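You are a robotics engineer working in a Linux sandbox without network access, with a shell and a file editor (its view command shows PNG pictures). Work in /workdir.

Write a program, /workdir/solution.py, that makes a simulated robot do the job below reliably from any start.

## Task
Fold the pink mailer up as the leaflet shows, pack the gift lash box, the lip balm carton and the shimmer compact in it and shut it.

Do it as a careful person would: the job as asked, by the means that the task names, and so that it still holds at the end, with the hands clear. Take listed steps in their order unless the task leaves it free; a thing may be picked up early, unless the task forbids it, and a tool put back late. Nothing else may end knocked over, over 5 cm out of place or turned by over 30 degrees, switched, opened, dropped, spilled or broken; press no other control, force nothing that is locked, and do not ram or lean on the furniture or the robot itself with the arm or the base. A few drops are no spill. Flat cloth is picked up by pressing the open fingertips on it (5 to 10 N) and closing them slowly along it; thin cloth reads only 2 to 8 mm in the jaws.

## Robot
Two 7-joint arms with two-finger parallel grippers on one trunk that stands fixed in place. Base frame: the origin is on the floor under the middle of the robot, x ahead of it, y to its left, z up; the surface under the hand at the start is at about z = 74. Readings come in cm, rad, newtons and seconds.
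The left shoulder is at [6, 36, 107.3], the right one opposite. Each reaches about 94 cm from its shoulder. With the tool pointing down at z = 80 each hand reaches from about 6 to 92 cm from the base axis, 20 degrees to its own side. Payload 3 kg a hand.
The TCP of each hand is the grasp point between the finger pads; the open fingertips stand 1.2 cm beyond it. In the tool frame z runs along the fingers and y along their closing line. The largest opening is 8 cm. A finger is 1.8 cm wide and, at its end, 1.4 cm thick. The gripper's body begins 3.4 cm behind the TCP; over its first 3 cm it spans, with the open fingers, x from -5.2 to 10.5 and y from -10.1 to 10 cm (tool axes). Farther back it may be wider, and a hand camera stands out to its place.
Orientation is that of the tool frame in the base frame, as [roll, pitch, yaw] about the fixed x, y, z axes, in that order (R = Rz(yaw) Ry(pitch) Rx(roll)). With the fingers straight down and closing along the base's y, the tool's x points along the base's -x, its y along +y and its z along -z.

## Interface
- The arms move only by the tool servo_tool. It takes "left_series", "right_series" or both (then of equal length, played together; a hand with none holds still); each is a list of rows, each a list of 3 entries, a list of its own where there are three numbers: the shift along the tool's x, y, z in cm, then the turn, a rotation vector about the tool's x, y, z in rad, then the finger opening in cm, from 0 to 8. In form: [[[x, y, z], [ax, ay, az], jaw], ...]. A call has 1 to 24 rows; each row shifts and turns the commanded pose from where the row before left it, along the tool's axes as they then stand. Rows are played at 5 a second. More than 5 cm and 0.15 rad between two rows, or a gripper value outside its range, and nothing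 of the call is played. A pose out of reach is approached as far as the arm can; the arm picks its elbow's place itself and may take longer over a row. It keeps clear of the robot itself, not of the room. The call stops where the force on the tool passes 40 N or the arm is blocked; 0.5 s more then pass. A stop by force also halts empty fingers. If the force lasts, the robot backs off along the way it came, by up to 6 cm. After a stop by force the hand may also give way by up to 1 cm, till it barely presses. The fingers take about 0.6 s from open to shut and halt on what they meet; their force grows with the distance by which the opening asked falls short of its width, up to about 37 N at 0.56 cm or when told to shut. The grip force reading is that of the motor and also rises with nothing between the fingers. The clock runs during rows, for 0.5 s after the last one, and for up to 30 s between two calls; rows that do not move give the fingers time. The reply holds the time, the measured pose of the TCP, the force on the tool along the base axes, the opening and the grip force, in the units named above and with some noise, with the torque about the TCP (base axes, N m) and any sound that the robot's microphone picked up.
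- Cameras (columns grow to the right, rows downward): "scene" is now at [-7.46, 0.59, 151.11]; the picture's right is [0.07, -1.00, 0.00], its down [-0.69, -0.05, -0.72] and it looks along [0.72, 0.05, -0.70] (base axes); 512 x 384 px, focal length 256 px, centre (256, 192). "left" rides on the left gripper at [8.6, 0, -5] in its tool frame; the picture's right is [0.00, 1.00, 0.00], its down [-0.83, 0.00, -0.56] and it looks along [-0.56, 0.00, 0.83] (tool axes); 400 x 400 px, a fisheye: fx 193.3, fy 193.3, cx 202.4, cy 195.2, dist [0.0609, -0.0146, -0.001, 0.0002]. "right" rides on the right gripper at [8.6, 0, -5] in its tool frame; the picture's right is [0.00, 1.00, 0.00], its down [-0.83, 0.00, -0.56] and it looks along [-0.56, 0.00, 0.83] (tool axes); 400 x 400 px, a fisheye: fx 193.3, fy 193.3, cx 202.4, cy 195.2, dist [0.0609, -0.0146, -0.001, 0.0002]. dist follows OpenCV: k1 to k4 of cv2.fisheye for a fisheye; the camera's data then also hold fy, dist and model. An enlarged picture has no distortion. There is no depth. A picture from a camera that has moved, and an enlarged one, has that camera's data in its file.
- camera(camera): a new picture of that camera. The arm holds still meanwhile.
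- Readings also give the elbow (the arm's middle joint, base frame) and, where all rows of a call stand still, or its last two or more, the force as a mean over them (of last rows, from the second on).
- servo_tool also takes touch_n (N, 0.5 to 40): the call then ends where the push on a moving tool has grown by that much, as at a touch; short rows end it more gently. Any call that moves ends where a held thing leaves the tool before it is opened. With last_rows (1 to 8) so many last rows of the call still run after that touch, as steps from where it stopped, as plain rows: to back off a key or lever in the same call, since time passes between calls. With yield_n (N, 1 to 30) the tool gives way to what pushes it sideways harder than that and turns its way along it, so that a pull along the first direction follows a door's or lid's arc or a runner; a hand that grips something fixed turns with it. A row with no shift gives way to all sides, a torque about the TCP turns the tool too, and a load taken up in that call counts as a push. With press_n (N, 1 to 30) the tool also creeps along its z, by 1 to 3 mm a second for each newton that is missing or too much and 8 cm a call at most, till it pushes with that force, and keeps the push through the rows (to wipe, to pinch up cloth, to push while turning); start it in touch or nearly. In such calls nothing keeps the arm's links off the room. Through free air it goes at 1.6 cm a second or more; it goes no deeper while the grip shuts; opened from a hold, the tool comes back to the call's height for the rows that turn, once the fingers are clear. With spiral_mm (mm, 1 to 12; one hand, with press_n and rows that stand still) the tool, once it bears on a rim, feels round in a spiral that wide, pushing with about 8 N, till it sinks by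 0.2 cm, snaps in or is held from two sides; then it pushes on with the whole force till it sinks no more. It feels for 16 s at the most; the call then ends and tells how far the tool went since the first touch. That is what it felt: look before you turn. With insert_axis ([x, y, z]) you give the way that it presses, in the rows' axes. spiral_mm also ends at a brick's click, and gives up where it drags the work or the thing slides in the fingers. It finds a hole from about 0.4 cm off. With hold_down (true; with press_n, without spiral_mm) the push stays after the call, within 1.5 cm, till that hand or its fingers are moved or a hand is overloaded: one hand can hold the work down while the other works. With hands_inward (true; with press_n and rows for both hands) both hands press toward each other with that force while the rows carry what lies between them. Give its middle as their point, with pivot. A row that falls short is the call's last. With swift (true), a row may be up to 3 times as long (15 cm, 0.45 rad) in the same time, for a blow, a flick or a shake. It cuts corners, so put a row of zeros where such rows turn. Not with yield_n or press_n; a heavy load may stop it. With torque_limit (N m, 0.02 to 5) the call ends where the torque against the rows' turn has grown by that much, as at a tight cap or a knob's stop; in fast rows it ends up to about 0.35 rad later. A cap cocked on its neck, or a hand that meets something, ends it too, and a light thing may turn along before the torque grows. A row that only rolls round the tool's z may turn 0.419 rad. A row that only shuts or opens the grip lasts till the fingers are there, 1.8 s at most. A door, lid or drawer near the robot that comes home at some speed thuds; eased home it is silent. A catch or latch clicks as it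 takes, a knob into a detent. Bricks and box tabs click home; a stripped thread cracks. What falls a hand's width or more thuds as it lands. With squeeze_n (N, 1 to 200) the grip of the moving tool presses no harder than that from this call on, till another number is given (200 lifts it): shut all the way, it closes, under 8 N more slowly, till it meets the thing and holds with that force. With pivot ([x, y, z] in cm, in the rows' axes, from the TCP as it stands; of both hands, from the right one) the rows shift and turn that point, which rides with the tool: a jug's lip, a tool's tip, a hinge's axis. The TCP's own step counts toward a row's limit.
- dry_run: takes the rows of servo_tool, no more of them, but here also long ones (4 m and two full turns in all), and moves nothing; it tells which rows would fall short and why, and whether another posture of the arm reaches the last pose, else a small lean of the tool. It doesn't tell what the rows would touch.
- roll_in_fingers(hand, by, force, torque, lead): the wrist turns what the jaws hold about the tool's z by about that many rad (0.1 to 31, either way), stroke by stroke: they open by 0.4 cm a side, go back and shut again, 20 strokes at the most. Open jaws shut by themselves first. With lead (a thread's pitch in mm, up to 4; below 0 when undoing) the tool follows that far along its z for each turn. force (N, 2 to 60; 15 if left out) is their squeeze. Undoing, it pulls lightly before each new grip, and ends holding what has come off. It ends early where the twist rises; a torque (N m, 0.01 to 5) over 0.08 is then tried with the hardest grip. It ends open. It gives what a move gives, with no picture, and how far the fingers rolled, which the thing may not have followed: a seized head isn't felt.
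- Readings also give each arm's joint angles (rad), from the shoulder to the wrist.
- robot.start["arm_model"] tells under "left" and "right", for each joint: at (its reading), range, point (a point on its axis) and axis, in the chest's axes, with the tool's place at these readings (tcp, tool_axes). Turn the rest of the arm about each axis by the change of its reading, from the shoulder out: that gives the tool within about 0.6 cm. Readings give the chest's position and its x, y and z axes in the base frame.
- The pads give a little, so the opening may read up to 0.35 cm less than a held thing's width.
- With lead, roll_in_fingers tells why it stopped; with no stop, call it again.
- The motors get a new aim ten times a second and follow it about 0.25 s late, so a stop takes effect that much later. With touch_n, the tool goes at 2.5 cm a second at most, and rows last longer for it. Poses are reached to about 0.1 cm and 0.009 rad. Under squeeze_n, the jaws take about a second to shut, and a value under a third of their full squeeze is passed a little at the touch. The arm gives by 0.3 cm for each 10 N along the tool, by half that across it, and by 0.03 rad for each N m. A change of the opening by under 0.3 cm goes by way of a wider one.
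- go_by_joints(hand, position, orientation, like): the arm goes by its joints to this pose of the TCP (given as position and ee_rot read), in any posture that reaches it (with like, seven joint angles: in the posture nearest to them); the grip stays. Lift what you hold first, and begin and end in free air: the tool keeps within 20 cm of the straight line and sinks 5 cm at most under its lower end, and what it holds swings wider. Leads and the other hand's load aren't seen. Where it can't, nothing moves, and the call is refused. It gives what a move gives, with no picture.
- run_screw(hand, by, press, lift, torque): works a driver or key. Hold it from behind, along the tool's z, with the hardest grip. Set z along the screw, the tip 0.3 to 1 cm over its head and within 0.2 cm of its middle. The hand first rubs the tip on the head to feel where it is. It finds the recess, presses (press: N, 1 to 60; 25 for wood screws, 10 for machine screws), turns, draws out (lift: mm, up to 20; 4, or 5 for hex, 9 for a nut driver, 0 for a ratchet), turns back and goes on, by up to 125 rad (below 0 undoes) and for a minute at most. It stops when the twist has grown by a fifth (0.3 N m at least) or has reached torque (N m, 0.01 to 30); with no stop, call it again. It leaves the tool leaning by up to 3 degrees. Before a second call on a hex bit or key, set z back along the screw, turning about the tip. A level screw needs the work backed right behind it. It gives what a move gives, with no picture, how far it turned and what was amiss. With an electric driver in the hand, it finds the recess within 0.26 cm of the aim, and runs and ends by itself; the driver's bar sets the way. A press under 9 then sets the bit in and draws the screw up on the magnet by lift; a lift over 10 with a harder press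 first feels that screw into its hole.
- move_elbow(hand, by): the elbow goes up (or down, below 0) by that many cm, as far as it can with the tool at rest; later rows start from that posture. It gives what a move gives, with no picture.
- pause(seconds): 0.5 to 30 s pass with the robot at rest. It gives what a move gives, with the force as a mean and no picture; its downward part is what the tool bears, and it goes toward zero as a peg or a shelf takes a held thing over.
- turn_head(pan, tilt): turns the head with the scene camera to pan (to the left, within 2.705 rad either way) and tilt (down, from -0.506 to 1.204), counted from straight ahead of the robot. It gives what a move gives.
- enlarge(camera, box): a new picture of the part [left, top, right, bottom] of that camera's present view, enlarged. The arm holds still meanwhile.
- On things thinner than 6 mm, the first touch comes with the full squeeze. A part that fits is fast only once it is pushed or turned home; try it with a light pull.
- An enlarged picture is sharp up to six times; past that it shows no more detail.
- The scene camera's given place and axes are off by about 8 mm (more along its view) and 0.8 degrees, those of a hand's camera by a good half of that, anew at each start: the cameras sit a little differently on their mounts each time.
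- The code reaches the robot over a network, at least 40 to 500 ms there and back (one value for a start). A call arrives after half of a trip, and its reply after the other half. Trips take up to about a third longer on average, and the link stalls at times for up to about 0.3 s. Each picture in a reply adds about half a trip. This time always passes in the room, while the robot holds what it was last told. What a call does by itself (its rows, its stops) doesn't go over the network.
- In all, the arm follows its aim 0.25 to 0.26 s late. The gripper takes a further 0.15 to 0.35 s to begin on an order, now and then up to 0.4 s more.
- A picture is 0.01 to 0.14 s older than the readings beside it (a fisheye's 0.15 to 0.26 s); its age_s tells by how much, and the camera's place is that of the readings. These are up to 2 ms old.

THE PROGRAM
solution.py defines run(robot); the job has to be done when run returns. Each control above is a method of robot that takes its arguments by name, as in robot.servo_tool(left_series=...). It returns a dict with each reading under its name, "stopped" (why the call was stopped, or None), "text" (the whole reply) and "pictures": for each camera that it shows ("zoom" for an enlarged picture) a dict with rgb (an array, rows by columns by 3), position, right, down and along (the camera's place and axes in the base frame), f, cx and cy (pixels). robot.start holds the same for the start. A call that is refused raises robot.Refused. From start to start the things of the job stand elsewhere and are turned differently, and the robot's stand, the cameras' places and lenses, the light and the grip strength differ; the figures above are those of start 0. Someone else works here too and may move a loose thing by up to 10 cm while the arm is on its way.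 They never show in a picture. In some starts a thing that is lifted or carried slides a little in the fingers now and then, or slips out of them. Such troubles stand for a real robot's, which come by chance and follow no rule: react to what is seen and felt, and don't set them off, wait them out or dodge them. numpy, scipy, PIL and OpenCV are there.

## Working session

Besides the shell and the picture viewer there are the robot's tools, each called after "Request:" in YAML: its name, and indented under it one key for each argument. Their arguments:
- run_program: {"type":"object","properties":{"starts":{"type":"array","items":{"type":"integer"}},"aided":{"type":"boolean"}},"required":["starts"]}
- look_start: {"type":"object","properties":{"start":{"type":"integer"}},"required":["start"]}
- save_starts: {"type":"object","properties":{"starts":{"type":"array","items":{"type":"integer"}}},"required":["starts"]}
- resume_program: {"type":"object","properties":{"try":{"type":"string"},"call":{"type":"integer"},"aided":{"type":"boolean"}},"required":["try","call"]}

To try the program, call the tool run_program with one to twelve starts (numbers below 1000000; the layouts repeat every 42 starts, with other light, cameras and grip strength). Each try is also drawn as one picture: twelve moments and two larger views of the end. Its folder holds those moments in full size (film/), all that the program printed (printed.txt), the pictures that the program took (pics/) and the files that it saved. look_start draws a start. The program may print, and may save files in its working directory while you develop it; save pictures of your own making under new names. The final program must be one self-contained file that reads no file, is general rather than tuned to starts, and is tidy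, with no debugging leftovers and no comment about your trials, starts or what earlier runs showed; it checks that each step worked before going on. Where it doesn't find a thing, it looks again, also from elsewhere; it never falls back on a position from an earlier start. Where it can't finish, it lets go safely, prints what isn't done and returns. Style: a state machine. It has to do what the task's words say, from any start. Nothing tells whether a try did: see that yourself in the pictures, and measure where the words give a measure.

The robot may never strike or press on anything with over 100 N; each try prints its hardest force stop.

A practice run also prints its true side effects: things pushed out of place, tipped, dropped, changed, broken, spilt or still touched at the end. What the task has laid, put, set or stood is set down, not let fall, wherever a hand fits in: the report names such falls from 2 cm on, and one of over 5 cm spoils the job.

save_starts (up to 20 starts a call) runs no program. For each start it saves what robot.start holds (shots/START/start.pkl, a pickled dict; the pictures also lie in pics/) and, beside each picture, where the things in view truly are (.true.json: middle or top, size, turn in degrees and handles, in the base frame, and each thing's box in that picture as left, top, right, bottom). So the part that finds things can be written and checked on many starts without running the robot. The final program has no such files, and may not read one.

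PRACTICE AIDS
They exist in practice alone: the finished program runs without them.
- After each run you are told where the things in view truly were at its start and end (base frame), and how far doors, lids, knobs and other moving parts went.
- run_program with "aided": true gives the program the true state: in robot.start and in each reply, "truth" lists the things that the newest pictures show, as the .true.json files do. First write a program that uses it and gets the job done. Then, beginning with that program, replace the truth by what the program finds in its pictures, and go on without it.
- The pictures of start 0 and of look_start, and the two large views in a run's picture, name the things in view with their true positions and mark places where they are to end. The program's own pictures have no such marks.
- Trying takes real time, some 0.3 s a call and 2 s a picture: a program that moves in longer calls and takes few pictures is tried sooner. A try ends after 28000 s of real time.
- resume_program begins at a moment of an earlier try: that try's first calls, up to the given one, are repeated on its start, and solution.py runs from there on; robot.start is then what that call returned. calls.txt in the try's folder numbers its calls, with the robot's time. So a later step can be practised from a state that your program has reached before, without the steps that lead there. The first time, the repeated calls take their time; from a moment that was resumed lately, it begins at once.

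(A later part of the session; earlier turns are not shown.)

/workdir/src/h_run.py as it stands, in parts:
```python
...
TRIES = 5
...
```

Request:
run_program:
  starts: [40,32,34,39,42,48,50,56,57,61,62,80]
  aided: true

```text
start 40: the program ran to its end; ended at 868 s after 471 calls; force stops 1, the hardest at 40 N; side effects: none; picture: runs/073_start40/film.png
truly, at the start (base frame, cm): pink mailer middle [54.8, 6.6, 74.1], turned -158.0 degrees; gift lash box middle [51.1, -29.0, 75.4], turned 83.0 degrees; pink mailer inside top [54.9, 6.3, 74.3], turned -158.0 degrees; lip balm carton middle [50.0, -37.8, 75.4], turned 83.0 degrees; shimmer compact middle [48.9, -46.5, 75.4], turned -7.0 degrees; pink mailer right outer wall middle [42.3, 1.5, 74.1], turned to 0.0 degrees (shut 90.0, open 0.0); pink mailer right front ear middle [39.3, 10.5, 74.1], turned to -0.0 degrees (shut 90.0, open 0.0); pink mailer front wall middle [51.2, 15.4, 74.1], turned to 0.0 degrees (shut 90.0, open 0.0); pink mailer right wall top middle [39.1, 0.2, 74.1], turned to 0.0 degrees (shut 90.0, open 0.0); gift board middle [50.0, -37.8, 74.3], turned -7.0 degrees; pink mailer right back ear middle [46.4, -7.0, 74.1], turned to 0.0 degrees (shut 90.0, open 0.0); pink mailer back wall middle [58.4, -2.2, 74.1], turned to -0.0 degrees (shut 90.0, open 0.0); pink mailer right inner wall middle [35.9, -1.1, 74.1], turned to 0.0 degrees (shut 90.0, open 0.0); pink mailer left outer wall middle [67.3, 11.7, 74.1], turned to 0.0 degrees (shut 90.0, open 0.0); pink mailer left front ear middle [63.1, 20.2, 74.1], turned to -0.0 degrees (shut 90.0, open 0.0); pink mailer right lid wing middle [51.3, -15.4, 74.1], turned to 0.0 degrees (shut 90.0, open 0.0)
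truly, at the end (base frame, cm): pink mailer middle [51.1, 21.5, 74.1], turned -92.0 degrees; pink mailer left wall top middle [51.5, 31.5, 80.5], turned to 89.2 degrees (shut 90.0, open 0.0); pink mailer left front ear middle [47.7, 31.7, 77.4], turned to 89.6 degrees (shut 90.0, open 0.0); gift board middle [50.0, -37.8, 74.3], turned -7.0 degrees; pink mailer left outer wall middle [51.5, 31.9, 77.3], turned to 89.6 degrees (shut 90.0, open 0.0); pink mailer left inner wall middle [51.5, 31.1, 77.4], turned to 90.2 degrees (shut 90.0, open 0.0); pink mailer front wall middle [44.5, 21.8, 77.3], turned to 84.8 degrees (shut 90.0, open 0.0); pink mailer lid middle [51.2, 21.5, 80.2], turned to 90.9 degrees (shut 90.0, open 0.0); pink mailer tuck flap middle [45.0, 21.7, 77.2], turned to 88.6 degrees (shut 90.0, open 0.0); pink mailer back wall middle [57.5, 21.3, 77.3], turned to 91.2 degrees (shut 90.0, open 0.0)
truly, parts that move: pink mailer right outer wall turns from 90 (shut) to 0 (open) degrees: 0 at the start, -0.5 to 90.4 on the way, 89.6 at the end; pink mailer right front ear turns from 90 (shut) to 0 (open) degrees: -0 at the start, -0 to 161 on the way, 89.6 at the end; pink mailer front wall turns from 90 (shut) to 0 (open) degrees: 0 at the start, 0 to 98.9 on the way, 84.8 at the end; pink mailer right wall top turns from 90 (shut) to 0 (open) degrees: 0 at the start, -0.1 to 87.6 on the way, 85.7 at the end; pink mailer right back ear turns from 90 (shut) to 0 (open) degrees: 0 at the start, -51.3 to 146 on the way, 89.6 at the end; pink mailer back wall turns from 90 (shut) to 0 (open) degrees: -0 at the start, -0 to 154.1 on the way, 91.2 at the end; pink mailer right inner wall turns from 90 (shut) to 0 (open) degrees: 0 at the start, 0 to 111.6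 on the way, 93.7 at the end; pink mailer left outer wall turns from 90 (shut) to 0 (open) degrees: 0 at the start, -10.1 to 90.4 on the way, 89.6 at the end

start 32: the program ran to its end; ended at 807 s after 426 calls; force stops 0; side effects: none; picture: runs/073_start32/film.png
truly, at the start (base frame, cm): pink mailer middle [46.0, 29.9, 74.1], turned -62.0 degrees; gift lash box middle [52.7, -17.6, 75.4], turned -163.0 degrees; pink mailer inside top [46.4, 30.1, 74.3], turned -62.0 degrees; lip balm carton middle [61.1, -15.0, 75.4], turned -163.0 degrees; shimmer compact middle [69.6, -12.5, 75.4], turned 107.0 degrees; gift board middle [61.1, -15.0, 74.3], turned 107.0 degrees; pink mailer back wall middle [54.5, 34.4, 74.1], turned to -0.0 degrees (shut 90.0, open 0.0); pink mailer lid middle [62.8, 38.7, 74.1], turned to 0.0 degrees (shut 90.0, open 0.0); pink mailer right lid wing middle [68.3, 28.6, 74.1], turned to 0.0 degrees (shut 90.0, open 0.0); pink mailer right back ear middle [60.3, 22.9, 74.1], turned to 0.0 degrees (shut 90.0, open 0.0); pink mailer left lid wing middle [57.5, 49.0, 74.1], turned to 0.0 degrees (shut 90.0, open 0.0); pink mailer left back ear middle [48.4, 45.7, 74.1], turned to 0.0 degrees (shut 90.0, open 0.0); pink mailer tuck flap middle [70.8, 42.9, 74.1], turned to -0.0 degrees (shut 90.0, open 0.0); pink mailer right outer wall middle [52.3, 18.0, 74.1], turned to 0.0 degrees (shut 90.0, open 0.0); pink mailer left outer wall middle [39.7, 41.9, 74.1], turned to 0.0 degrees (shut 90.0, open 0.0); pink mailer right wall top middle [53.9, 14.9, 74.1], turned to 0.0 degrees (shut 90.0, open 0.0)
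truly, at the end (base frame, cm): pink mailer middle [51.0, 14.7, 74.1], turned -90.0 degrees; pink mailer left wall top middle [50.9, 24.7, 80.5], turned to 88.3 degrees (shut 90.0, open 0.0); pink mailer left outer wall middle [50.9, 25.0, 77.3], turned to 89.6 degrees (shut 90.0, open 0.0); pink mailer left inner wall middle [50.9, 24.3, 77.4], turned to 91.0 degrees (shut 90.0, open 0.0); pink mailer lid middle [51.0, 14.7, 80.2], turned to 90.9 degrees (shut 90.0, open 0.0)
truly, parts that move: pink mailer back wall turns from 90 (shut) to 0 (open) degrees: -0 at the start, -0 to 151.3 on the way, 91.2 at the end; pink mailer lid turns from 90 (shut) to 0 (open) degrees: 0 at the start, -3 to 91.4 on the way, 90.9 at the end; pink mailer right lid wing turns from 90 (shut) to 0 (open) degrees: 0 at the start, 0 to 172 on the way, 94.1 at the end; pink mailer right back ear turns from 90 (shut) to 0 (open) degrees: 0 at the start, -40.9 to 148.3 on the way, 89.6 at the end; pink mailer left lid wing turns from 90 (shut) to 0 (open) degrees: 0 at the start, 0 to 172 on the way, 94.3 at the end; pink mailer left back ear turns from 90 (shut) to 0 (open) degrees: 0 at the start, -40.9 to 145.7 on the way, 89.6 at the end; pink mailer tuck flap turns from 90 (shut) to 0 (open) degrees: -0 at the start, -0 to 114.5 on the way, 88.6 at the end; pink mailer right outer wall turns from 90 (shut) to 0 (open) degrees: 0 at the start, -0.3 to 90.5 on the way, 89.6 at the end

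start 34: the program ran to its end; ended at 883 s after 464 calls; force stops 1, the hardest at 40 N; side effects: none; picture: runs/073_start34/film.png
truly, at the start (base frame, cm): pink mailer middle [58.8, -7.6, 74.1], turned -19.0 degrees; gift lash box middle [63.9, -34.7, 75.4], turned 11.0 degrees; pink mailer inside top [58.9, -7.3, 74.3], turned -19.0 degrees; lip balm carton middle [55.3, -36.5, 75.4], turned 11.0 degrees; shimmer compact middle [46.7, -38.2, 75.4], turned -79.0 degrees; gift board middle [55.3, -36.5, 74.3], turned -79.0 degrees; pink mailer back wall middle [62.0, 1.4, 74.1], turned to -0.0 degrees (shut 90.0, open 0.0); pink mailer right back ear middle [74.1, -3.0, 74.1], turned to 0.0 degrees (shut 90.0, open 0.0); pink mailer right outer wall middle [71.5, -12.1, 74.1], turned to 0.0 degrees (shut 90.0, open 0.0); pink mailer lid middle [65.1, 10.2, 74.1], turned to 0.0 degrees (shut 90.0, open 0.0); pink mailer front wall middle [55.6, -16.6, 74.1], turned to 0.0 degrees (shut 90.0, open 0.0); pink mailer left back ear middle [49.8, 5.5, 74.1], turned to 0.0 degrees (shut 90.0, open 0.0); pink mailer left outer wall middle [46.1, -3.2, 74.1], turned to 0.0 degrees (shut 90.0, open 0.0); pink mailer right wall top middle [74.8, -13.3, 74.1], turned to 0.0 degrees (shut 90.0, open 0.0); pink mailer right lid wing middle [76.0, 6.5, 74.1], turned to 0.0 degrees (shut 90.0, open 0.0); pink mailer right front ear middle [67.8, -20.8, 74.1], turned to -0.0 degrees (shut 90.0, open 0.0)
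truly, at the end (base frame, cm): pink mailer middle [52.2, 15.0, 74.1], turned -89.0 degrees; gift board middle [55.3, -36.5, 74.3], turned -79.0 degrees; pink mailer left wall top middle [52.1, 25.0, 80.5], turned to 87.9 degrees (shut 90.0, open 0.0); pink mailer left outer wall middle [52.1, 25.3, 77.3], turned to 89.6 degrees (shut 90.0, open 0.0); pink mailer left inner wall middle [52.1, 24.6, 77.4], turned to 91.5 degrees (shut 90.0, open 0.0); pink mailer lid middle [52.2, 15.0, 80.2], turned to 90.9 degrees (shut 90.0, open 0.0)
truly, parts that move: pink mailer back wall turns from 90 (shut) to 0 (open) degrees: -0 at the start, -0 to 151.5 on the way, 91.2 at the end; pink mailer right back ear turns from 90 (shut) to 0 (open) degrees: 0 at the start, -41.4 to 150.3 on the way, 89.6 at the end; pink mailer right outer wall turns from 90 (shut) to 0 (open) degrees: 0 at the start, -0.4 to 90.4 on the way, 89.6 at the end; pink mailer lid turns from 90 (shut) to 0 (open) degrees: 0 at the start, -2.9 to 91.6 on the way, 90.9 at the end; pink mailer front wall turns from 90 (shut) to 0 (open) degrees: 0 at the start, 0 to 97.8 on the way, 86.1 at the end; pink mailer left back ear turns from 90 (shut) to 0 (open) degrees: 0 at the start, -41.4 to 144.8 on the way, 89.6 at the end; pink mailer left outer wall turns from 90 (shut) to 0 (open) degrees: 0 at the start, 0 to 90.4 on the way, 89.6 at the end; pink mailer right wall top turns from 90 (shut) to 0 (open) degrees: 0 at the start, -0.1 to 88.8 on the way, 85.4 at the end

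start 39: the program ran to its end; ended at 959 s after 439 calls; force stops 0; side effects: none; picture: runs/073_start39/film.png
truly, at the start (base frame, cm): pink mailer middle [56.3, 5.1, 74.1], turned -66.0 degrees; gift lash box middle [68.0, -30.5, 75.4], turned 17.0 degrees; pink mailer inside top [56.6, 5.2, 74.3], turned -66.0 degrees; lip balm carton middle [59.6, -33.1, 75.4], turned 17.0 degrees; shimmer compact middle [51.2, -35.7, 75.4], turned -73.0 degrees; gift board middle [59.6, -33.1, 74.3], turned -73.0 degrees; pink mailer left back ear middle [59.7, 20.6, 74.1], turned to 0.0 degrees (shut 90.0, open 0.0); pink mailer back wall middle [65.0, 8.9, 74.1], turned to -0.0 degrees (shut 90.0, open 0.0); pink mailer left lid wing middle [69.1, 23.3, 74.1], turned to 0.0 degrees (shut 90.0, open 0.0); pink mailer lid middle [73.6, 12.7, 74.1], turned to 0.0 degrees (shut 90.0, open 0.0); pink mailer left outer wall middle [50.8, 17.4, 74.1], turned to 0.0 degrees (shut 90.0, open 0.0); pink mailer left wall top middle [49.4, 20.6, 74.1], turned to 0.0 degrees (shut 90.0, open 0.0); pink mailer tuck flap middle [81.9, 16.4, 74.1], turned to -0.0 degrees (shut 90.0, open 0.0); pink mailer left inner wall middle [48.1, 23.8, 74.1], turned to 0.0 degrees (shut 90.0, open 0.0); pink mailer right lid wing middle [78.4, 2.2, 74.1], turned to 0.0 degrees (shut 90.0, open 0.0); pink mailer right back ear middle [70.1, -2.9, 74.1], turned to 0.0 degrees (shut 90.0, open 0.0)
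truly, at the end (base frame, cm): pink mailer middle [52.2, 22.1, 74.1], turned -90.0 degrees; pink mailer left wall top middle [52.2, 32.2, 80.5], turned to 89.9 degrees (shut 90.0, open 0.0); pink mailer left outer wall middle [52.2, 32.5, 77.3], turned to 89.6 degrees (shut 90.0, open 0.0); pink mailer left inner wall middle [52.2, 31.8, 77.3], turned to 89.4 degrees (shut 90.0, open 0.0); pink mailer front wall middle [45.7, 22.1, 77.3], turned to 87.3 degrees (shut 90.0, open 0.0); pink mailer lid middle [52.2, 22.1, 80.2], turned to 90.9 degrees (shut 90.0, open 0.0); pink mailer tuck flap middle [46.1, 22.1, 77.2], turned to 88.7 degrees (shut 90.0, open 0.0); gift board middle [59.6, -33.1, 74.3], turned -73.0 degrees; pink mailer back wall middle [58.5, 22.1, 77.3], turned to 91.2 degrees (shut 90.0, open 0.0)
truly, parts that move: pink mailer left back ear turns from 90 (shut) to 0 (open) degrees: 0 at the start, -45.4 to 146.7 on the way, 89.6 at the end; pink mailer back wall turns from 90 (shut) to 0 (open) degrees: -0 at the start, -0 to 152.5 on the way, 91.2 at the end; pink mailer left lid wing turns from 90 (shut) to 0 (open) degrees: 0 at the start, 0 to 172 on the way, 94.1 at the end; pink mailer lid turns from 90 (shut) to 0 (open) degrees: 0 at the start, -3 to 91.1 on the way, 90.9 at the end; pink mailer left outer wall turns from 90 (shut) to 0 (open) degrees: 0 at the start, 0 to 90.4 on the way, 89.6 at the end; pink mailer left wall top turns from 90 (shut) to 0 (open) degrees: 0 at the start, 0 to 97.5 on the way, 89.9 at the end; pink mailer tuck flap turns from 90 (shut) to 0 (open) degrees: -0 at the start, -0 to 118.6 on the way, 88.7 at the end; pink mailer left inner wall turns from 90 (shut) to 0 (open) degrees: 0 at the start, 0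 to 107.6 on the way, 89.4 at the end

start 42: the program ran to its end; ended at 896 s after 471 calls; force stops 0; side effects: none; picture: runs/073_start42/film.png
truly, at the start (base frame, cm): pink mailer middle [69.0, 25.3, 74.1], turned -5.0 degrees; gift lash box middle [62.0, -10.8, 75.4], turned -152.0 degrees; pink mailer inside top [69.1, 25.7, 74.3], turned -5.0 degrees; lip balm carton middle [69.8, -6.6, 75.4], turned -152.0 degrees; shimmer compact middle [77.5, -2.4, 75.4], turned 118.0 degrees; gift board middle [69.8, -6.6, 74.3], turned 118.0 degrees; pink mailer left back ear middle [57.1, 35.9, 74.1], turned to 0.0 degrees (shut 90.0, open 0.0); pink mailer left wall top middle [52.1, 26.9, 74.1], turned to 0.0 degrees (shut 90.0, open 0.0); pink mailer left outer wall middle [55.6, 26.6, 74.1], turned to 0.0 degrees (shut 90.0, open 0.0); pink mailer left inner wall middle [48.7, 27.2, 74.1], turned to 0.0 degrees (shut 90.0, open 0.0); pink mailer left lid wing middle [59.3, 45.4, 74.1], turned to 0.0 degrees (shut 90.0, open 0.0); pink mailer left front ear middle [55.4, 17.1, 74.1], turned to -0.0 degrees (shut 90.0, open 0.0); pink mailer back wall middle [69.9, 34.8, 74.1], turned to -0.0 degrees (shut 90.0, open 0.0); pink mailer lid middle [70.8, 44.2, 74.1], turned to 0.0 degrees (shut 90.0, open 0.0); pink mailer front wall middle [68.2, 15.8, 74.1], turned to 0.0 degrees (shut 90.0, open 0.0); pink mailer tuck flap middle [71.6, 53.2, 74.1], turned to -0.0 degrees (shut 90.0, open 0.0)
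truly, at the end (base frame, cm): pink mailer middle [52.4, 15.0, 74.1], turned -90.0 degrees; pink mailer left wall top middle [52.4, 25.0, 80.5], turned to 90.0 degrees (shut 90.0, open 0.0); pink mailer left outer wall middle [52.4, 25.3, 77.3], turned to 89.5 degrees (shut 90.0, open 0.0); pink mailer left inner wall middle [52.4, 24.6, 77.3], turned to 89.4 degrees (shut 90.0, open 0.0); pink mailer front wall middle [45.8, 14.9, 77.3], turned to 86.0 degrees (shut 90.0, open 0.0); pink mailer lid middle [52.7, 15.0, 80.2], turned to 92.9 degrees (shut 90.0, open 0.0)
truly, parts that move: pink mailer left back ear turns from 90 (shut) to 0 (open) degrees: 0 at the start, -37.7 to 145.6 on the way, 89.6 at the end; pink mailer left wall top turns from 90 (shut) to 0 (open) degrees: 0 at the start, 0 to 98.6 on the way, 90 at the end; pink mailer left outer wall turns from 90 (shut) to 0 (open) degrees: 0 at the start, -0.4 to 90.5 on the way, 89.5 at the end; pink mailer left inner wall turns from 90 (shut) to 0 (open) degrees: 0 at the start, 0 to 107.1 on the way, 89.4 at the end; pink mailer left lid wing turns from 90 (shut) to 0 (open) degrees: 0 at the start, 0 to 172 on the way, 93.5 at the end; pink mailer left front ear turns from 90 (shut) to 0 (open) degrees: -0 at the start, -0 to 156.7 on the way, 89.5 at the end; pink mailer back wall turns from 90 (shut) to 0 (open) degrees: -0 at the start, -0 to 150.5 on the way, 89.2 at the end; pink mailer lid turns from 90 (shut) to 0 (open) degrees: 0 at the start, -3.3 to 93.4 on the way, 92.9 at the end

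start 48: the program ran to its end; ended at 836 s after 455 calls; force stops 0; side effects: none; picture: runs/073_start48/film.png
truly, at the start (base frame, cm): pink mailer middle [60.2, 22.3, 74.1], turned -53.0 degrees; gift lash box middle [53.0, -12.8, 75.4], turned -174.0 degrees; pink mailer inside top [60.5, 22.6, 74.3], turned -53.0 degrees; lip balm carton middle [61.7, -11.9, 75.4], turned -174.0 degrees; shimmer compact middle [70.5, -10.9, 75.4], turned 96.0 degrees; pink mailer front wall middle [52.6, 16.5, 74.1], turned to 0.0 degrees (shut 90.0, open 0.0); pink mailer left front ear middle [44.9, 26.8, 74.1], turned to -0.0 degrees (shut 90.0, open 0.0); pink mailer left outer wall middle [52.0, 33.0, 74.1], turned to 0.0 degrees (shut 90.0, open 0.0); pink mailer left wall top middle [49.9, 35.8, 74.1], turned to 0.0 degrees (shut 90.0, open 0.0); gift board middle [61.7, -11.9, 74.3], turned 96.0 degrees; pink mailer left inner wall middle [47.8, 38.5, 74.1], turned to 0.0 degrees (shut 90.0, open 0.0); pink mailer back wall middle [67.8, 28.1, 74.1], turned to -0.0 degrees (shut 90.0, open 0.0); pink mailer left back ear middle [59.9, 38.3, 74.1], turned to 0.0 degrees (shut 90.0, open 0.0); pink mailer right front ear middle [60.5, 6.4, 74.1], turned to -0.0 degrees (shut 90.0, open 0.0); pink mailer right outer wall middle [68.4, 11.6, 74.1], turned to 0.0 degrees (shut 90.0, open 0.0); pink mailer right wall top middle [70.5, 8.8, 74.1], turned to 0.0 degrees (shut 90.0, open 0.0)
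truly, at the end (base frame, cm): pink mailer middle [51.8, 15.5, 74.1], turned -90.0 degrees; pink mailer left wall top middle [51.8, 25.5, 80.5], turned to 88.5 degrees (shut 90.0, open 0.0); pink mailer left front ear middle [48.1, 25.5, 77.4], turned to 89.5 degrees (shut 90.0, open 0.0); pink mailer left outer wall middle [51.8, 25.9, 77.3], turned to 89.6 degrees (shut 90.0, open 0.0); pink mailer left inner wall middle [51.8, 25.1, 77.4], turned to 90.9 degrees (shut 90.0, open 0.0); pink mailer lid middle [51.8, 15.5, 80.2], turned to 90.9 degrees (shut 90.0, open 0.0); pink mailer front wall middle [45.1, 15.5, 77.3], turned to 86.1 degrees (shut 90.0, open 0.0); pink mailer tuck flap middle [45.6, 15.5, 77.2], turned to 88.6 degrees (shut 90.0, open 0.0)
truly, parts that move: pink mailer front wall turns from 90 (shut) to 0 (open) degrees: 0 at the start, 0 to 99.2 on the way, 86.1 at the end; pink mailer left front ear turns from 90 (shut) to 0 (open) degrees: -0 at the start, -0 to 159.7 on the way, 89.5 at the end; pink mailer left outer wall turns from 90 (shut) to 0 (open) degrees: 0 at the start, -0.2 to 90.5 on the way, 89.6 at the end; pink mailer left wall top turns from 90 (shut) to 0 (open) degrees: 0 at the start, 0 to 97.2 on the way, 88.5 at the end; pink mailer left inner wall turns from 90 (shut) to 0 (open) degrees: 0 at the start, 0 to 109.8 on the way, 90.9 at the end; pink mailer back wall turns from 90 (shut) to 0 (open) degrees: -0 at the start, -0 to 153.6 on the way, 91.2 at the end; pink mailer left back ear turns from 90 (shut) to 0 (open) degrees: 0 at the start, -49.5 to 146.6 on the way, 89.6 at the end; pink mailer right front ear turns from 90 (shut) to 0 (open) degrees: -0 at the start, -0 to 156.9 on the way, 89.5 at the end

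start 50: the program ran to its end; ended at 904 s after 462 calls; force stops 0; side effects: none; picture: runs/073_start50/film.png
truly, at the start (base frame, cm): pink mailer middle [55.5, 12.6, 74.1], turned -14.0 degrees; gift lash box middle [58.2, -21.1, 75.4], turned 150.0 degrees; pink mailer inside top [55.6, 12.9, 74.3], turned -14.0 degrees; lip balm carton middle [65.9, -25.5, 75.4], turned 150.0 degrees; shimmer compact middle [73.5, -29.8, 75.4], turned 60.0 degrees; pink mailer back wall middle [57.8, 21.8, 74.1], turned to -0.0 degrees (shut 90.0, open 0.0); pink mailer right back ear middle [70.2, 18.6, 74.1], turned to 0.0 degrees (shut 90.0, open 0.0); pink mailer right outer wall middle [68.6, 9.3, 74.1], turned to 0.0 degrees (shut 90.0, open 0.0); pink mailer right wall top middle [71.9, 8.4, 74.1], turned to 0.0 degrees (shut 90.0, open 0.0); pink mailer lid middle [60.1, 30.9, 74.1], turned to 0.0 degrees (shut 90.0, open 0.0); pink mailer right lid wing middle [71.3, 28.3, 74.1], turned to 0.0 degrees (shut 90.0, open 0.0); pink mailer right inner wall middle [75.3, 7.6, 74.1], turned to 0.0 degrees (shut 90.0, open 0.0); pink mailer front wall middle [53.2, 3.3, 74.1], turned to 0.0 degrees (shut 90.0, open 0.0); pink mailer right front ear middle [65.7, 0.3, 74.1], turned to -0.0 degrees (shut 90.0, open 0.0); pink mailer left back ear middle [45.3, 24.8, 74.1], turned to 0.0 degrees (shut 90.0, open 0.0); pink mailer left outer wall middle [42.4, 15.8, 74.1], turned to 0.0 degrees (shut 90.0, open 0.0)
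truly, at the end (base frame, cm): pink mailer middle [52.3, 15.0, 74.1], turned -90.0 degrees; pink mailer left wall top middle [52.3, 25.0, 80.5], turned to 87.6 degrees (shut 90.0, open 0.0); pink mailer left front ear middle [48.5, 25.0, 77.4], turned to 89.5 degrees (shut 90.0, open 0.0); pink mailer left outer wall middle [52.3, 25.3, 77.3], turned to 89.6 degrees (shut 90.0, open 0.0); pink mailer left inner wall middle [52.3, 24.6, 77.4], turned to 91.7 degrees (shut 90.0, open 0.0)
truly, parts that move: pink mailer back wall turns from 90 (shut) to 0 (open) degrees: -0 at the start, -0 to 152.8 on the way, 91.2 at the end; pink mailer right back ear turns from 90 (shut) to 0 (open) degrees: 0 at the start, -46.5 to 146.9 on the way, 89.6 at the end; pink mailer right outer wall turns from 90 (shut) to 0 (open) degrees: 0 at the start, -0.7 to 90.4 on the way, 89.6 at the end; pink mailer right wall top turns from 90 (shut) to 0 (open) degrees: 0 at the start, 0 to 88.4 on the way, 85.9 at the end; pink mailer lid turns from 90 (shut) to 0 (open) degrees: 0 at the start, -3.1 to 93.2 on the way, 90.9 at the end; pink mailer right lid wing turns from 90 (shut) to 0 (open) degrees: 0 at the start, 0 to 172 on the way, 94.3 at the end; pink mailer right inner wall turns from 90 (shut) to 0 (open) degrees: 0 at the start, 0 to 119.4 on the way, 93.5 at the end; pink mailer front wall turns from 90 (shut) to 0 (open) degrees: 0 at the start, 0 to 99 on the way, 86 at the end

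start 56: the program ran to its end; ended at 780 s after 420 calls; force stops 0; side effects: none; picture: runs/073_start56/film.png
truly, at the start (base frame, cm): pink mailer middle [56.1, 9.9, 74.1], turned -59.0 degrees; gift lash box middle [60.4, -27.4, 75.4], turned 75.0 degrees; pink mailer inside top [56.5, 10.1, 74.3], turned -59.0 degrees; lip balm carton middle [58.2, -35.9, 75.4], turned 75.0 degrees; shimmer compact middle [55.9, -44.4, 75.4], turned -15.0 degrees; gift board middle [58.2, -35.9, 74.3], turned -15.0 degrees; pink mailer front wall middle [48.0, 5.0, 74.1], turned to 0.0 degrees (shut 90.0, open 0.0); pink mailer left front ear middle [41.4, 16.1, 74.1], turned to -0.0 degrees (shut 90.0, open 0.0); pink mailer right front ear middle [54.7, -6.0, 74.1], turned to -0.0 degrees (shut 90.0, open 0.0); pink mailer left outer wall middle [49.2, 21.5, 74.1], turned to 0.0 degrees (shut 90.0, open 0.0); pink mailer left wall top middle [47.4, 24.5, 74.1], turned to 0.0 degrees (shut 90.0, open 0.0); pink mailer left inner wall middle [45.6, 27.4, 74.1], turned to 0.0 degrees (shut 90.0, open 0.0); pink mailer right outer wall middle [63.1, -1.7, 74.1], turned to 0.0 degrees (shut 90.0, open 0.0); pink mailer back wall middle [64.3, 14.8, 74.1], turned to -0.0 degrees (shut 90.0, open 0.0); pink mailer right wall top middle [64.9, -4.6, 74.1], turned to 0.0 degrees (shut 90.0, open 0.0); pink mailer left back ear middle [57.6, 25.8, 74.1], turned to 0.0 degrees (shut 90.0, open 0.0)
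truly, at the end (base frame, cm): pink mailer middle [52.3, 15.0, 74.1], turned -90.0 degrees; pink mailer left wall top middle [52.4, 25.1, 80.5], turned to 89.3 degrees (shut 90.0, open 0.0); pink mailer left front ear middle [48.6, 25.1, 77.4], turned to 89.5 degrees (shut 90.0, open 0.0); gift board middle [58.2, -35.9, 74.3], turned -15.0 degrees; pink mailer left outer wall middle [52.4, 25.4, 77.3], turned to 89.6 degrees (shut 90.0, open 0.0); pink mailer left inner wall middle [52.4, 24.7, 77.4], turned to 90.1 degrees (shut 90.0, open 0.0); pink mailer front wall middle [45.7, 15.1, 77.3], turned to 86.0 degrees (shut 90.0, open 0.0); pink mailer lid middle [52.5, 15.0, 80.2], turned to 92.2 degrees (shut 90.0, open 0.0); pink mailer tuck flap middle [46.2, 15.1, 77.2], turned to 87.2 degrees (shut 90.0, open 0.0)
truly, parts that move: pink mailer front wall turns from 90 (shut) to 0 (open) degrees: 0 at the start, 0 to 97.9 on the way, 86 at the end; pink mailer left front ear turns from 90 (shut) to 0 (open) degrees: -0 at the start, -0 to 155.7 on the way, 89.5 at the end; pink mailer right front ear turns from 90 (shut) to 0 (open) degrees: -0 at the start, -0 to 157.6 on the way, 89.5 at the end; pink mailer left outer wall turns from 90 (shut) to 0 (open) degrees: 0 at the start, 0 to 90.3 on the way, 89.6 at the end; pink mailer left wall top turns from 90 (shut) to 0 (open) degrees: 0 at the start, 0 to 98.2 on the way, 89.3 at the end; pink mailer left inner wall turns from 90 (shut) to 0 (open) degrees: 0 at the start, 0 to 108.4 on the way, 90.1 at the end; pink mailer right outer wall turns from 90 (shut) to 0 (open) degrees: 0 at the start, -0.7 to 90.4 on the way, 89.6 at the end; pink mailer back wall turns from 90 (shut) to 0 (open) degrees: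 -0 at the start, -0 to 152.5 on the way, 89.9 at the end

start 57: the program ran to its end; ended at 924 s after 459 calls; force stops 0; side effects: none; picture: runs/073_start57/film.png
truly, at the start (base frame, cm): pink mailer middle [51.5, 14.1, 74.1], turned -82.0 degrees; gift lash box middle [69.2, -13.7, 75.4], turned 98.0 degrees; pink mailer inside top [51.9, 14.1, 74.3], turned -82.0 degrees; lip balm carton middle [70.4, -22.4, 75.4], turned 98.0 degrees; shimmer compact middle [71.6, -31.1, 75.4], turned 8.0 degrees; pink mailer back wall middle [61.0, 15.5, 74.1], turned to -0.0 degrees (shut 90.0, open 0.0); pink mailer front wall middle [42.1, 12.7, 74.1], turned to 0.0 degrees (shut 90.0, open 0.0); pink mailer left outer wall middle [49.5, 27.4, 74.1], turned to 0.0 degrees (shut 90.0, open 0.0); pink mailer left back ear middle [59.0, 28.2, 74.1], turned to 0.0 degrees (shut 90.0, open 0.0); pink mailer left wall top middle [49.0, 30.9, 74.1], turned to 0.0 degrees (shut 90.0, open 0.0); pink mailer left front ear middle [40.3, 25.5, 74.1], turned to -0.0 degrees (shut 90.0, open 0.0); pink mailer right outer wall middle [53.4, 0.7, 74.1], turned to 0.0 degrees (shut 90.0, open 0.0); pink mailer right back ear middle [62.7, 2.7, 74.1], turned to 0.0 degrees (shut 90.0, open 0.0); pink mailer lid middle [70.2, 16.8, 74.1], turned to 0.0 degrees (shut 90.0, open 0.0); gift board middle [70.4, -22.4, 74.3], turned 8.0 degrees; pink mailer right front ear middle [44.0, 0.0, 74.1], turned to -0.0 degrees (shut 90.0, open 0.0)
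truly, at the end (base frame, cm): pink mailer middle [50.9, 22.0, 74.1], turned -90.0 degrees; pink mailer left wall top middle [51.0, 32.0, 80.5], turned to 88.7 degrees (shut 90.0, open 0.0); pink mailer left outer wall middle [51.0, 32.3, 77.3], turned to 89.5 degrees (shut 90.0, open 0.0); pink mailer left inner wall middle [51.0, 31.6, 77.4], turned to 90.7 degrees (shut 90.0, open 0.0); pink mailer lid middle [51.2, 22.0, 80.2], turned to 92.8 degrees (shut 90.0, open 0.0); pink mailer front wall middle [44.4, 22.0, 77.3], turned to 86.7 degrees (shut 90.0, open 0.0); pink mailer tuck flap middle [44.9, 22.0, 77.2], turned to 86.5 degrees (shut 90.0, open 0.0); pink mailer back wall middle [57.4, 21.9, 77.3], turned to 89.3 degrees (shut 90.0, open 0.0)
truly, parts that move: pink mailer back wall turns from 90 (shut) to 0 (open) degrees: -0 at the start, -0 to 152.1 on the way, 89.3 at the end; pink mailer front wall turns from 90 (shut) to 0 (open) degrees: 0 at the start, 0 to 98.8 on the way, 86.7 at the end; pink mailer left outer wall turns from 90 (shut) to 0 (open) degrees: 0 at the start, -1 to 90.4 on the way, 89.5 at the end; pink mailer left back ear turns from 90 (shut) to 0 (open) degrees: 0 at the start, -43.8 to 147.5 on the way, 89.6 at the end; pink mailer left wall top turns from 90 (shut) to 0 (open) degrees: 0 at the start, 0 to 97.1 on the way, 88.7 at the end; pink mailer left front ear turns from 90 (shut) to 0 (open) degrees: -0 at the start, -0 to 158.7 on the way, 89.5 at the end; pink mailer right outer wall turns from 90 (shut) to 0 (open) degrees: 0 at the start, -0.6 to 90.4 on the way, 89.6 at the end; pink mailer right back ear turns from 90 (shut) to 0 (open) degrees: 0 at the start, -43.8 to 145.3 on the way, 89.6 at the end

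start 61: the program ran to its end; ended at 877 s after 496 calls; force stops 0; side effects: none; picture: runs/073_start61/film.png
truly, at the start (base frame, cm): pink mailer middle [60.5, 14.5, 74.1], turned -68.0 degrees; gift lash box middle [52.8, -20.7, 75.4], turned -169.0 degrees; pink mailer inside top [60.9, 14.7, 74.3], turned -68.0 degrees; lip balm carton middle [61.4, -19.0, 75.4], turned -169.0 degrees; shimmer compact middle [70.1, -17.3, 75.4], turned 101.0 degrees; gift board middle [61.4, -19.0, 74.3], turned 101.0 degrees; pink mailer front wall middle [51.7, 11.0, 74.1], turned to 0.0 degrees (shut 90.0, open 0.0); pink mailer left outer wall middle [55.5, 27.1, 74.1], turned to 0.0 degrees (shut 90.0, open 0.0); pink mailer left front ear middle [47.0, 22.9, 74.1], turned to -0.0 degrees (shut 90.0, open 0.0); pink mailer back wall middle [69.4, 18.1, 74.1], turned to -0.0 degrees (shut 90.0, open 0.0); pink mailer left wall top middle [54.2, 30.3, 74.1], turned to 0.0 degrees (shut 90.0, open 0.0); pink mailer left back ear middle [64.4, 30.0, 74.1], turned to 0.0 degrees (shut 90.0, open 0.0); pink mailer left inner wall middle [52.9, 33.5, 74.1], turned to 0.0 degrees (shut 90.0, open 0.0); pink mailer right outer wall middle [65.6, 2.0, 74.1], turned to 0.0 degrees (shut 90.0, open 0.0); pink mailer right front ear middle [56.6, -0.9, 74.1], turned to -0.0 degrees (shut 90.0, open 0.0); pink mailer right inner wall middle [68.2, -4.4, 74.1], turned to 0.0 degrees (shut 90.0, open 0.0)
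truly, at the end (base frame, cm): pink mailer middle [52.4, 15.2, 74.1], turned -90.0 degrees; pink mailer left wall top middle [52.3, 25.2, 80.5], turned to 87.2 degrees (shut 90.0, open 0.0); pink mailer left outer wall middle [52.3, 25.5, 77.3], turned to 89.6 degrees (shut 90.0, open 0.0); pink mailer left inner wall middle [52.3, 24.8, 77.4], turned to 92.1 degrees (shut 90.0, open 0.0); pink mailer front wall middle [45.7, 15.2, 77.3], turned to 86.3 degrees (shut 90.0, open 0.0); pink mailer lid middle [52.5, 15.2, 80.2], turned to 92.2 degrees (shut 90.0, open 0.0)
truly, parts that move: pink mailer front wall turns from 90 (shut) to 0 (open) degrees: 0 at the start, 0 to 100.5 on the way, 86.3 at the end; pink mailer left outer wall turns from 90 (shut) to 0 (open) degrees: 0 at the start, -0.1 to 90.4 on the way, 89.6 at the end; pink mailer left front ear turns from 90 (shut) to 0 (open) degrees: -0 at the start, -0 to 157.7 on the way, 89.5 at the end; pink mailer back wall turns from 90 (shut) to 0 (open) degrees: -0 at the start, -0 to 153.1 on the way, 89.9 at the end; pink mailer left wall top turns from 90 (shut) to 0 (open) degrees: 0 at the start, 0 to 98 on the way, 87.2 at the end; pink mailer left back ear turns from 90 (shut) to 0 (open) degrees: 0 at the start, -47.4 to 146.4 on the way, 89.6 at the end; pink mailer left inner wall turns from 90 (shut) to 0 (open) degrees: 0 at the start, 0 to 110.3 on the way, 92.1 at the end; pink mailer right outer wall turns from 90 (shut) to 0 (open) degrees: 0 at the start, -0.3 to 90.4 on the way, 89.6 at the end

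start 62: the program ran to its end; ended at 1045 s after 481 calls; force stops 1, the hardest at 42 N; side effects: none; picture: runs/073_start62/film.png
truly, at the start (base frame, cm): pink mailer middle [59.4, 1.2, 74.1], turned -4.0 degrees; gift lash box middle [47.2, -21.4, 75.4], turned 91.0 degrees; pink mailer inside top [59.4, 1.6, 74.3], turned -4.0 degrees; lip balm carton middle [47.3, -30.2, 75.4], turned 91.0 degrees; shimmer compact middle [47.5, -39.0, 75.4], turned 1.0 degrees; gift board middle [47.3, -30.2, 74.3], turned 1.0 degrees; pink mailer back wall middle [60.0, 10.7, 74.1], turned to -0.0 degrees (shut 90.0, open 0.0); pink mailer front wall middle [58.7, -8.3, 74.1], turned to 0.0 degrees (shut 90.0, open 0.0); pink mailer left outer wall middle [45.9, 2.1, 74.1], turned to 0.0 degrees (shut 90.0, open 0.0); pink mailer right outer wall middle [72.8, 0.2, 74.1], turned to 0.0 degrees (shut 90.0, open 0.0); pink mailer left back ear middle [47.2, 11.5, 74.1], turned to 0.0 degrees (shut 90.0, open 0.0); pink mailer right back ear middle [72.9, 9.6, 74.1], turned to 0.0 degrees (shut 90.0, open 0.0); pink mailer lid middle [60.7, 20.1, 74.1], turned to 0.0 degrees (shut 90.0, open 0.0); pink mailer left wall top middle [42.4, 2.4, 74.1], turned to 0.0 degrees (shut 90.0, open 0.0); pink mailer right wall top middle [76.3, -0.1, 74.1], turned to 0.0 degrees (shut 90.0, open 0.0); pink mailer left front ear middle [45.8, -7.3, 74.1], turned to -0.0 degrees (shut 90.0, open 0.0)
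truly, at the end (base frame, cm): pink mailer middle [52.5, 15.0, 74.1], turned -90.0 degrees; gift board middle [47.3, -30.2, 74.3], turned 1.0 degrees; pink mailer left wall top middle [52.5, 25.0, 80.5], turned to 89.0 degrees (shut 90.0, open 0.0); pink mailer left front ear middle [48.8, 25.0, 77.4], turned to 89.5 degrees (shut 90.0, open 0.0); pink mailer left outer wall middle [52.5, 25.3, 77.3], turned to 89.6 degrees (shut 90.0, open 0.0); pink mailer left inner wall middle [52.5, 24.6, 77.4], turned to 90.4 degrees (shut 90.0, open 0.0); pink mailer front wall middle [45.9, 15.0, 77.3], turned to 85.9 degrees (shut 90.0, open 0.0)
truly, parts that move: pink mailer back wall turns from 90 (shut) to 0 (open) degrees: -0 at the start, -0 to 152.1 on the way, 90.2 at the end; pink mailer front wall turns from 90 (shut) to 0 (open) degrees: 0 at the start, 0 to 98.1 on the way, 85.9 at the end; pink mailer left outer wall turns from 90 (shut) to 0 (open) degrees: 0 at the start, 0 to 90.4 on the way, 89.6 at the end; pink mailer right outer wall turns from 90 (shut) to 0 (open) degrees: 0 at the start, -0.5 to 90.4 on the way, 89.6 at the end; pink mailer left back ear turns from 90 (shut) to 0 (open) degrees: 0 at the start, -44.1 to 146.4 on the way, 89.6 at the end; pink mailer right back ear turns from 90 (shut) to 0 (open) degrees: 0 at the start, -44.1 to 145.8 on the way, 89.6 at the end; pink mailer lid turns from 90 (shut) to 0 (open) degrees: 0 at the start, -3.3 to 92.9 on the way, 91.9 at the end; pink mailer left wall top turns from 90 (shut) to 0 (open) degrees: 0 at the start, 0 to 97.8 on the way, 89 at the end

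start 80: the program ran to its end; ended at 995 s after 537 calls; force stops 2, the hardest at 40 N; side effects: none; picture: runs/073_start80/film.png
truly, at the start (base frame, cm): pink mailer middle [50.2, 17.9, 74.2], turned -107.0 degrees; gift lash box middle [54.4, -27.9, 75.4], turned -80.0 degrees; pink mailer inside top [50.6, 17.8, 74.3], turned -107.0 degrees; lip balm carton middle [53.0, -19.2, 75.4], turned -80.0 degrees; shimmer compact middle [51.5, -10.5, 75.4], turned -170.0 degrees; pink mailer front wall middle [41.1, 20.7, 74.2], turned to -0.0 degrees (shut 90.0, open 0.0); pink mailer left outer wall middle [54.1, 30.8, 74.2], turned to -0.0 degrees (shut 90.0, open 0.0); pink mailer left front ear middle [44.9, 33.0, 74.2], turned to -0.0 degrees (shut 90.0, open 0.0); gift board middle [53.0, -19.2, 74.3], turned -170.0 degrees; pink mailer left wall top middle [55.2, 34.2, 74.2], turned to 0.0 degrees (shut 90.0, open 0.0); pink mailer back wall middle [59.3, 15.1, 74.2], turned to -0.0 degrees (shut 90.0, open 0.0); pink mailer left back ear middle [63.0, 27.5, 74.2], turned to 0.0 degrees (shut 90.0, open 0.0); pink mailer left inner wall middle [56.2, 37.4, 74.2], turned to 0.0 degrees (shut 90.0, open 0.0); pink mailer right front ear middle [37.4, 8.4, 74.2], turned to -0.0 degrees (shut 90.0, open 0.0); pink mailer right outer wall middle [46.3, 5.0, 74.2], turned to -0.0 degrees (shut 90.0, open 0.0); pink mailer right back ear middle [55.4, 2.9, 74.2], turned to -0.0 degrees (shut 90.0, open 0.0)
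truly, at the end (base frame, cm): pink mailer middle [52.7, 19.1, 74.1], turned -89.0 degrees; pink mailer left wall top middle [52.4, 29.1, 80.5], turned to 87.4 degrees (shut 90.0, open 0.0); pink mailer left front ear middle [48.6, 29.0, 77.4], turned to 89.5 degrees (shut 90.0, open 0.0); pink mailer left outer wall middle [52.4, 29.4, 77.3], turned to 89.6 degrees (shut 90.0, open 0.0); pink mailer left inner wall middle [52.5, 28.7, 77.4], turned to 91.9 degrees (shut 90.0, open 0.0); pink mailer lid middle [52.7, 19.1, 80.2], turned to 91.1 degrees (shut 90.0, open 0.0); pink mailer front wall middle [46.0, 18.9, 77.3], turned to 85.0 degrees (shut 90.0, open 0.0); pink mailer tuck flap middle [46.6, 18.9, 77.2], turned to 88.3 degrees (shut 90.0, open 0.0)
truly, parts that move: pink mailer front wall turns from 90 (shut) to 0 (open) degrees: -0 at the start, -0 to 98.1 on the way, 85 at the end; pink mailer left outer wall turns from 90 (shut) to 0 (open) degrees: -0 at the start, -0 to 90.4 on the way, 89.6 at the end; pink mailer left front ear turns from 90 (shut) to 0 (open) degrees: -0 at the start, -0 to 157.9 on the way, 89.5 at the end; pink mailer left wall top turns from 90 (shut) to 0 (open) degrees: 0 at the start, 0 to 97.8 on the way, 87.4 at the end; pink mailer back wall turns from 90 (shut) to 0 (open) degrees: -0 at the start, -0.1 to 152.6 on the way, 91 at the end; pink mailer left back ear turns from 90 (shut) to 0 (open) degrees: 0 at the start, -45.6 to 147.5 on the way, 89.6 at the end; pink mailer left inner wall turns from 90 (shut) to 0 (open) degrees: 0 at the start, 0 to 111.2 on the way, 91.9 at the end; pink mailer right front ear turns from 90 (shut) to 0 (open) degrees: -0 at the start, -0 to 159.7 on the way, 89.5 at the end
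```

```bash
cd /workdir
for d in runs/073_*; do echo == $d $(grep -c "heard: click" $d/printed.txt) clicks $(grep -c " press:" $d/printed.txt) presses; grep -E "Could not|packed|Not done|HALT|Error|thud" $d/printed.txt | cut -c1-130; done; for s in 40 34 62 80; do echo == $s; grep -B7 "Could not.*force" runs/073_start$s/printed.txt | grep -v "text:\|Could not" | cut -c1-140; done
```

```text
== runs/073_start32 2 clicks 5 presses
The mailer is packed and shut.
== runs/073_start34 2 clicks 9 presses
Could not roll in the right side: stopped in row 2 (right hand): the force on the tool passed its limit at 40 N (the readings are 
The mailer is packed and shut.
== runs/073_start39 2 clicks 6 presses
The mailer is packed and shut.
== runs/073_start40 2 clicks 6 presses
Could not fold up the back wall: stopped in row 2 (right hand): the force on the tool passed its limit at 40 N (the readings are f
The mailer is packed and shut.
== runs/073_start42 2 clicks 11 presses
The mailer is packed and shut.
== runs/073_start48 2 clicks 8 presses
The mailer is packed and shut.
== runs/073_start50 2 clicks 7 presses
Could not pack the shimmer compact: the shimmer compact is not in the fingers.
The mailer is packed and shut.
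== runs/073_start56 2 clicks 6 presses
The mailer is packed and shut.
== runs/073_start57 2 clicks 12 presses
Could not pack the gift lash box: stopped in row 4 (right hand): the force on the tool changed by as much as was asked; the comman
The mailer is packed and shut.
== runs/073_start61 2 clicks 6 presses
Could not pack the lip balm carton: the lip balm carton is not in the fingers.
The mailer is packed and shut.
== runs/073_start62 2 clicks 6 presses
Could not roll in the left side: stopped in row 3 (left hand): the force on the tool passed its limit at 42 N (the readings are fr
The mailer is packed and shut.
== runs/073_start80 2 clicks 6 presses
Could not fold up the front wall: stopped in row 4 (right hand): the force on the tool passed its limit at 40 N (the readings are 
Could not roll in the left side: stopped in row 14 (right hand): the force on the tool passed its limit at 40 N (the readings are 
Could not pack the lip balm carton: the lip balm carton is not in the fingers.
The mailer is packed and shut.
== 40
. #86 rest_on:797 r e[0.14 0.12 0.24] 0d F[ 1. -1.  7.] w7.99/0
. #87 bear:790 r e[0.21 0.22 0.43] 0d F[1. 2. 7.] w7.99/0
. #88 bear:790 r e[0.23 0.27 0.61] 0d F[ 3. -0.  9.] w7.99/0
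. #89 bear:790 r e[0.13 0.27 0.56] 0d F[3. 1. 9.] w7.99/0
. #90 bear:790 r e[0.11 0.28 0.71] 0d F[ 2.  1. 12.] w7.99/0
  #91 STOP stopped in row 2 (right hand): the force on the tool passed its limit at 40 N (the readings are from after the
! #91 start_back:1485 l e[0.28 0.03 0.39] 0d F[-0.  1. -1.] w0.00/21 q[-0.5  1.   0.2  1.5  1.1  1.6  0.6]
== 34
. #198 press:1601 r e[ 0.34 -0.07  1.55] 1d F[-3. -9. 30.] w1.32/10
. #199 latch:1610 r e[ 0.03 -0.31 -0.08] 0d F[ 1. -4. -0.] w1.14/4
. #200 latch:1611 r e[ 0.03 -0.36 -0.07] 0d F[ 1. -6. -0.] w0.87/14
! #201 press:1601 r e[ 0.31 -0.16  1.72] 1d F[ -2. -11.  32.] w0.93/15 q[ 1.2  0.8 -0.4  1.7  0.5  0.7  0.5]
  #202 STOP stopped in row 2 (right hand): the force on the tool passed its limit at 40 N (the readings are from after the
! #202 press:1601 r e[ 0.41 -0.12  1.73] 1d F[ 0. -1.  1.] w1.12/2 q[ 1.2  0.8 -0.4  1.7  0.5  0.7  0.5]
== 62
. #240 roll_in:1577 l e[-0.04  0.05  0.2 ] 0d F[0. 1. 3.] w3.39/1
. #241 latch:1584 l e[ 0.02 -0.33  0.2 ] 1d F[-0. -6.  3.] w1.94/22
. #242 latch:1592 l e[ 0.02 -0.07  0.21] 1d F[0. 1. 4.] w1.93/22
! #243 latch:1605 l e[ 0.25 -0.09  1.45] 1d F[-3. -1. 34.] w1.92/21 q[-0.1  0.4  0.2  2.5 -0.2  0.2  0.2]
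  #244 STOP stopped in row 3 (left hand): the force on the tool passed its limit at 42 N (the readings are from after the 
! #244 press:1601 l e[0.38 0.04 1.7 ] 1d F[ 2. -0.  5.] w1.77/18 q[-0.1  0.4  0.2  2.5 -0.2  0.2  0.2]
== 80
. #41 lift_front:1385 l e[-0.3   0.02  0.06] 1d F[-8.  2.  2.] w2.01/0
. #42 lift_front:1392 l e[-0.2   0.01 -0.02] 1d F[-8.  1. -0.] w2.02/0
. #44 lift_front:1400 l e[-0.26  0.06  0.03] 0d F[-4.  1. -1.] w1.99/0
. #45 lift_front:1407 l e[-0.2  -0.02  0.03] 0d F[-4.  2.  1.] w1.99/0
. #47 lift_front:1409 l e[-0.03 -0.    0.08] 0d F[ 0. -0. -0.] w1.99/0
  #48 STOP stopped in row 4 (right hand): the force on the tool passed its limit at 40 N (the readings are from after the
! #48 lift_front:1410 l e[-0.06 -0.55 -0.05] 0d F[ 0. -0. -0.] w1.99/0 q[-0.8 -0.4  1.1  3.   1.   0.5 -0.9]
--
. #254 bear:790 r e[0.09 0.16 0.85] 1d F[-0. -0. 19.] w0.26/45
. #255 bear:790 r e[0.08 0.13 0.7 ] 1d F[-2. -4. 15.] w0.26/44
. #256 bear:790 r e[0.15 0.23 0.73] 1d F[-1. -2. 19.] w0.27/44
. #258 raise_flap:1568 l e[-0.2   0.04  0.06] 0d F[-0. -1.  0.] w0.02/34
. #260 roll_in:1577 l e[-0.03 -0.07  0.15] 0d F[ 1. -2.  1.] w3.46/2
  #261 STOP stopped in row 14 (right hand): the force on the tool passed its limit at 40 N (the readings are from after th
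. #261 latch:1584 l e[0.   0.11 0.36] 0d F[ 1. -2.  0.] w0.92/31
```

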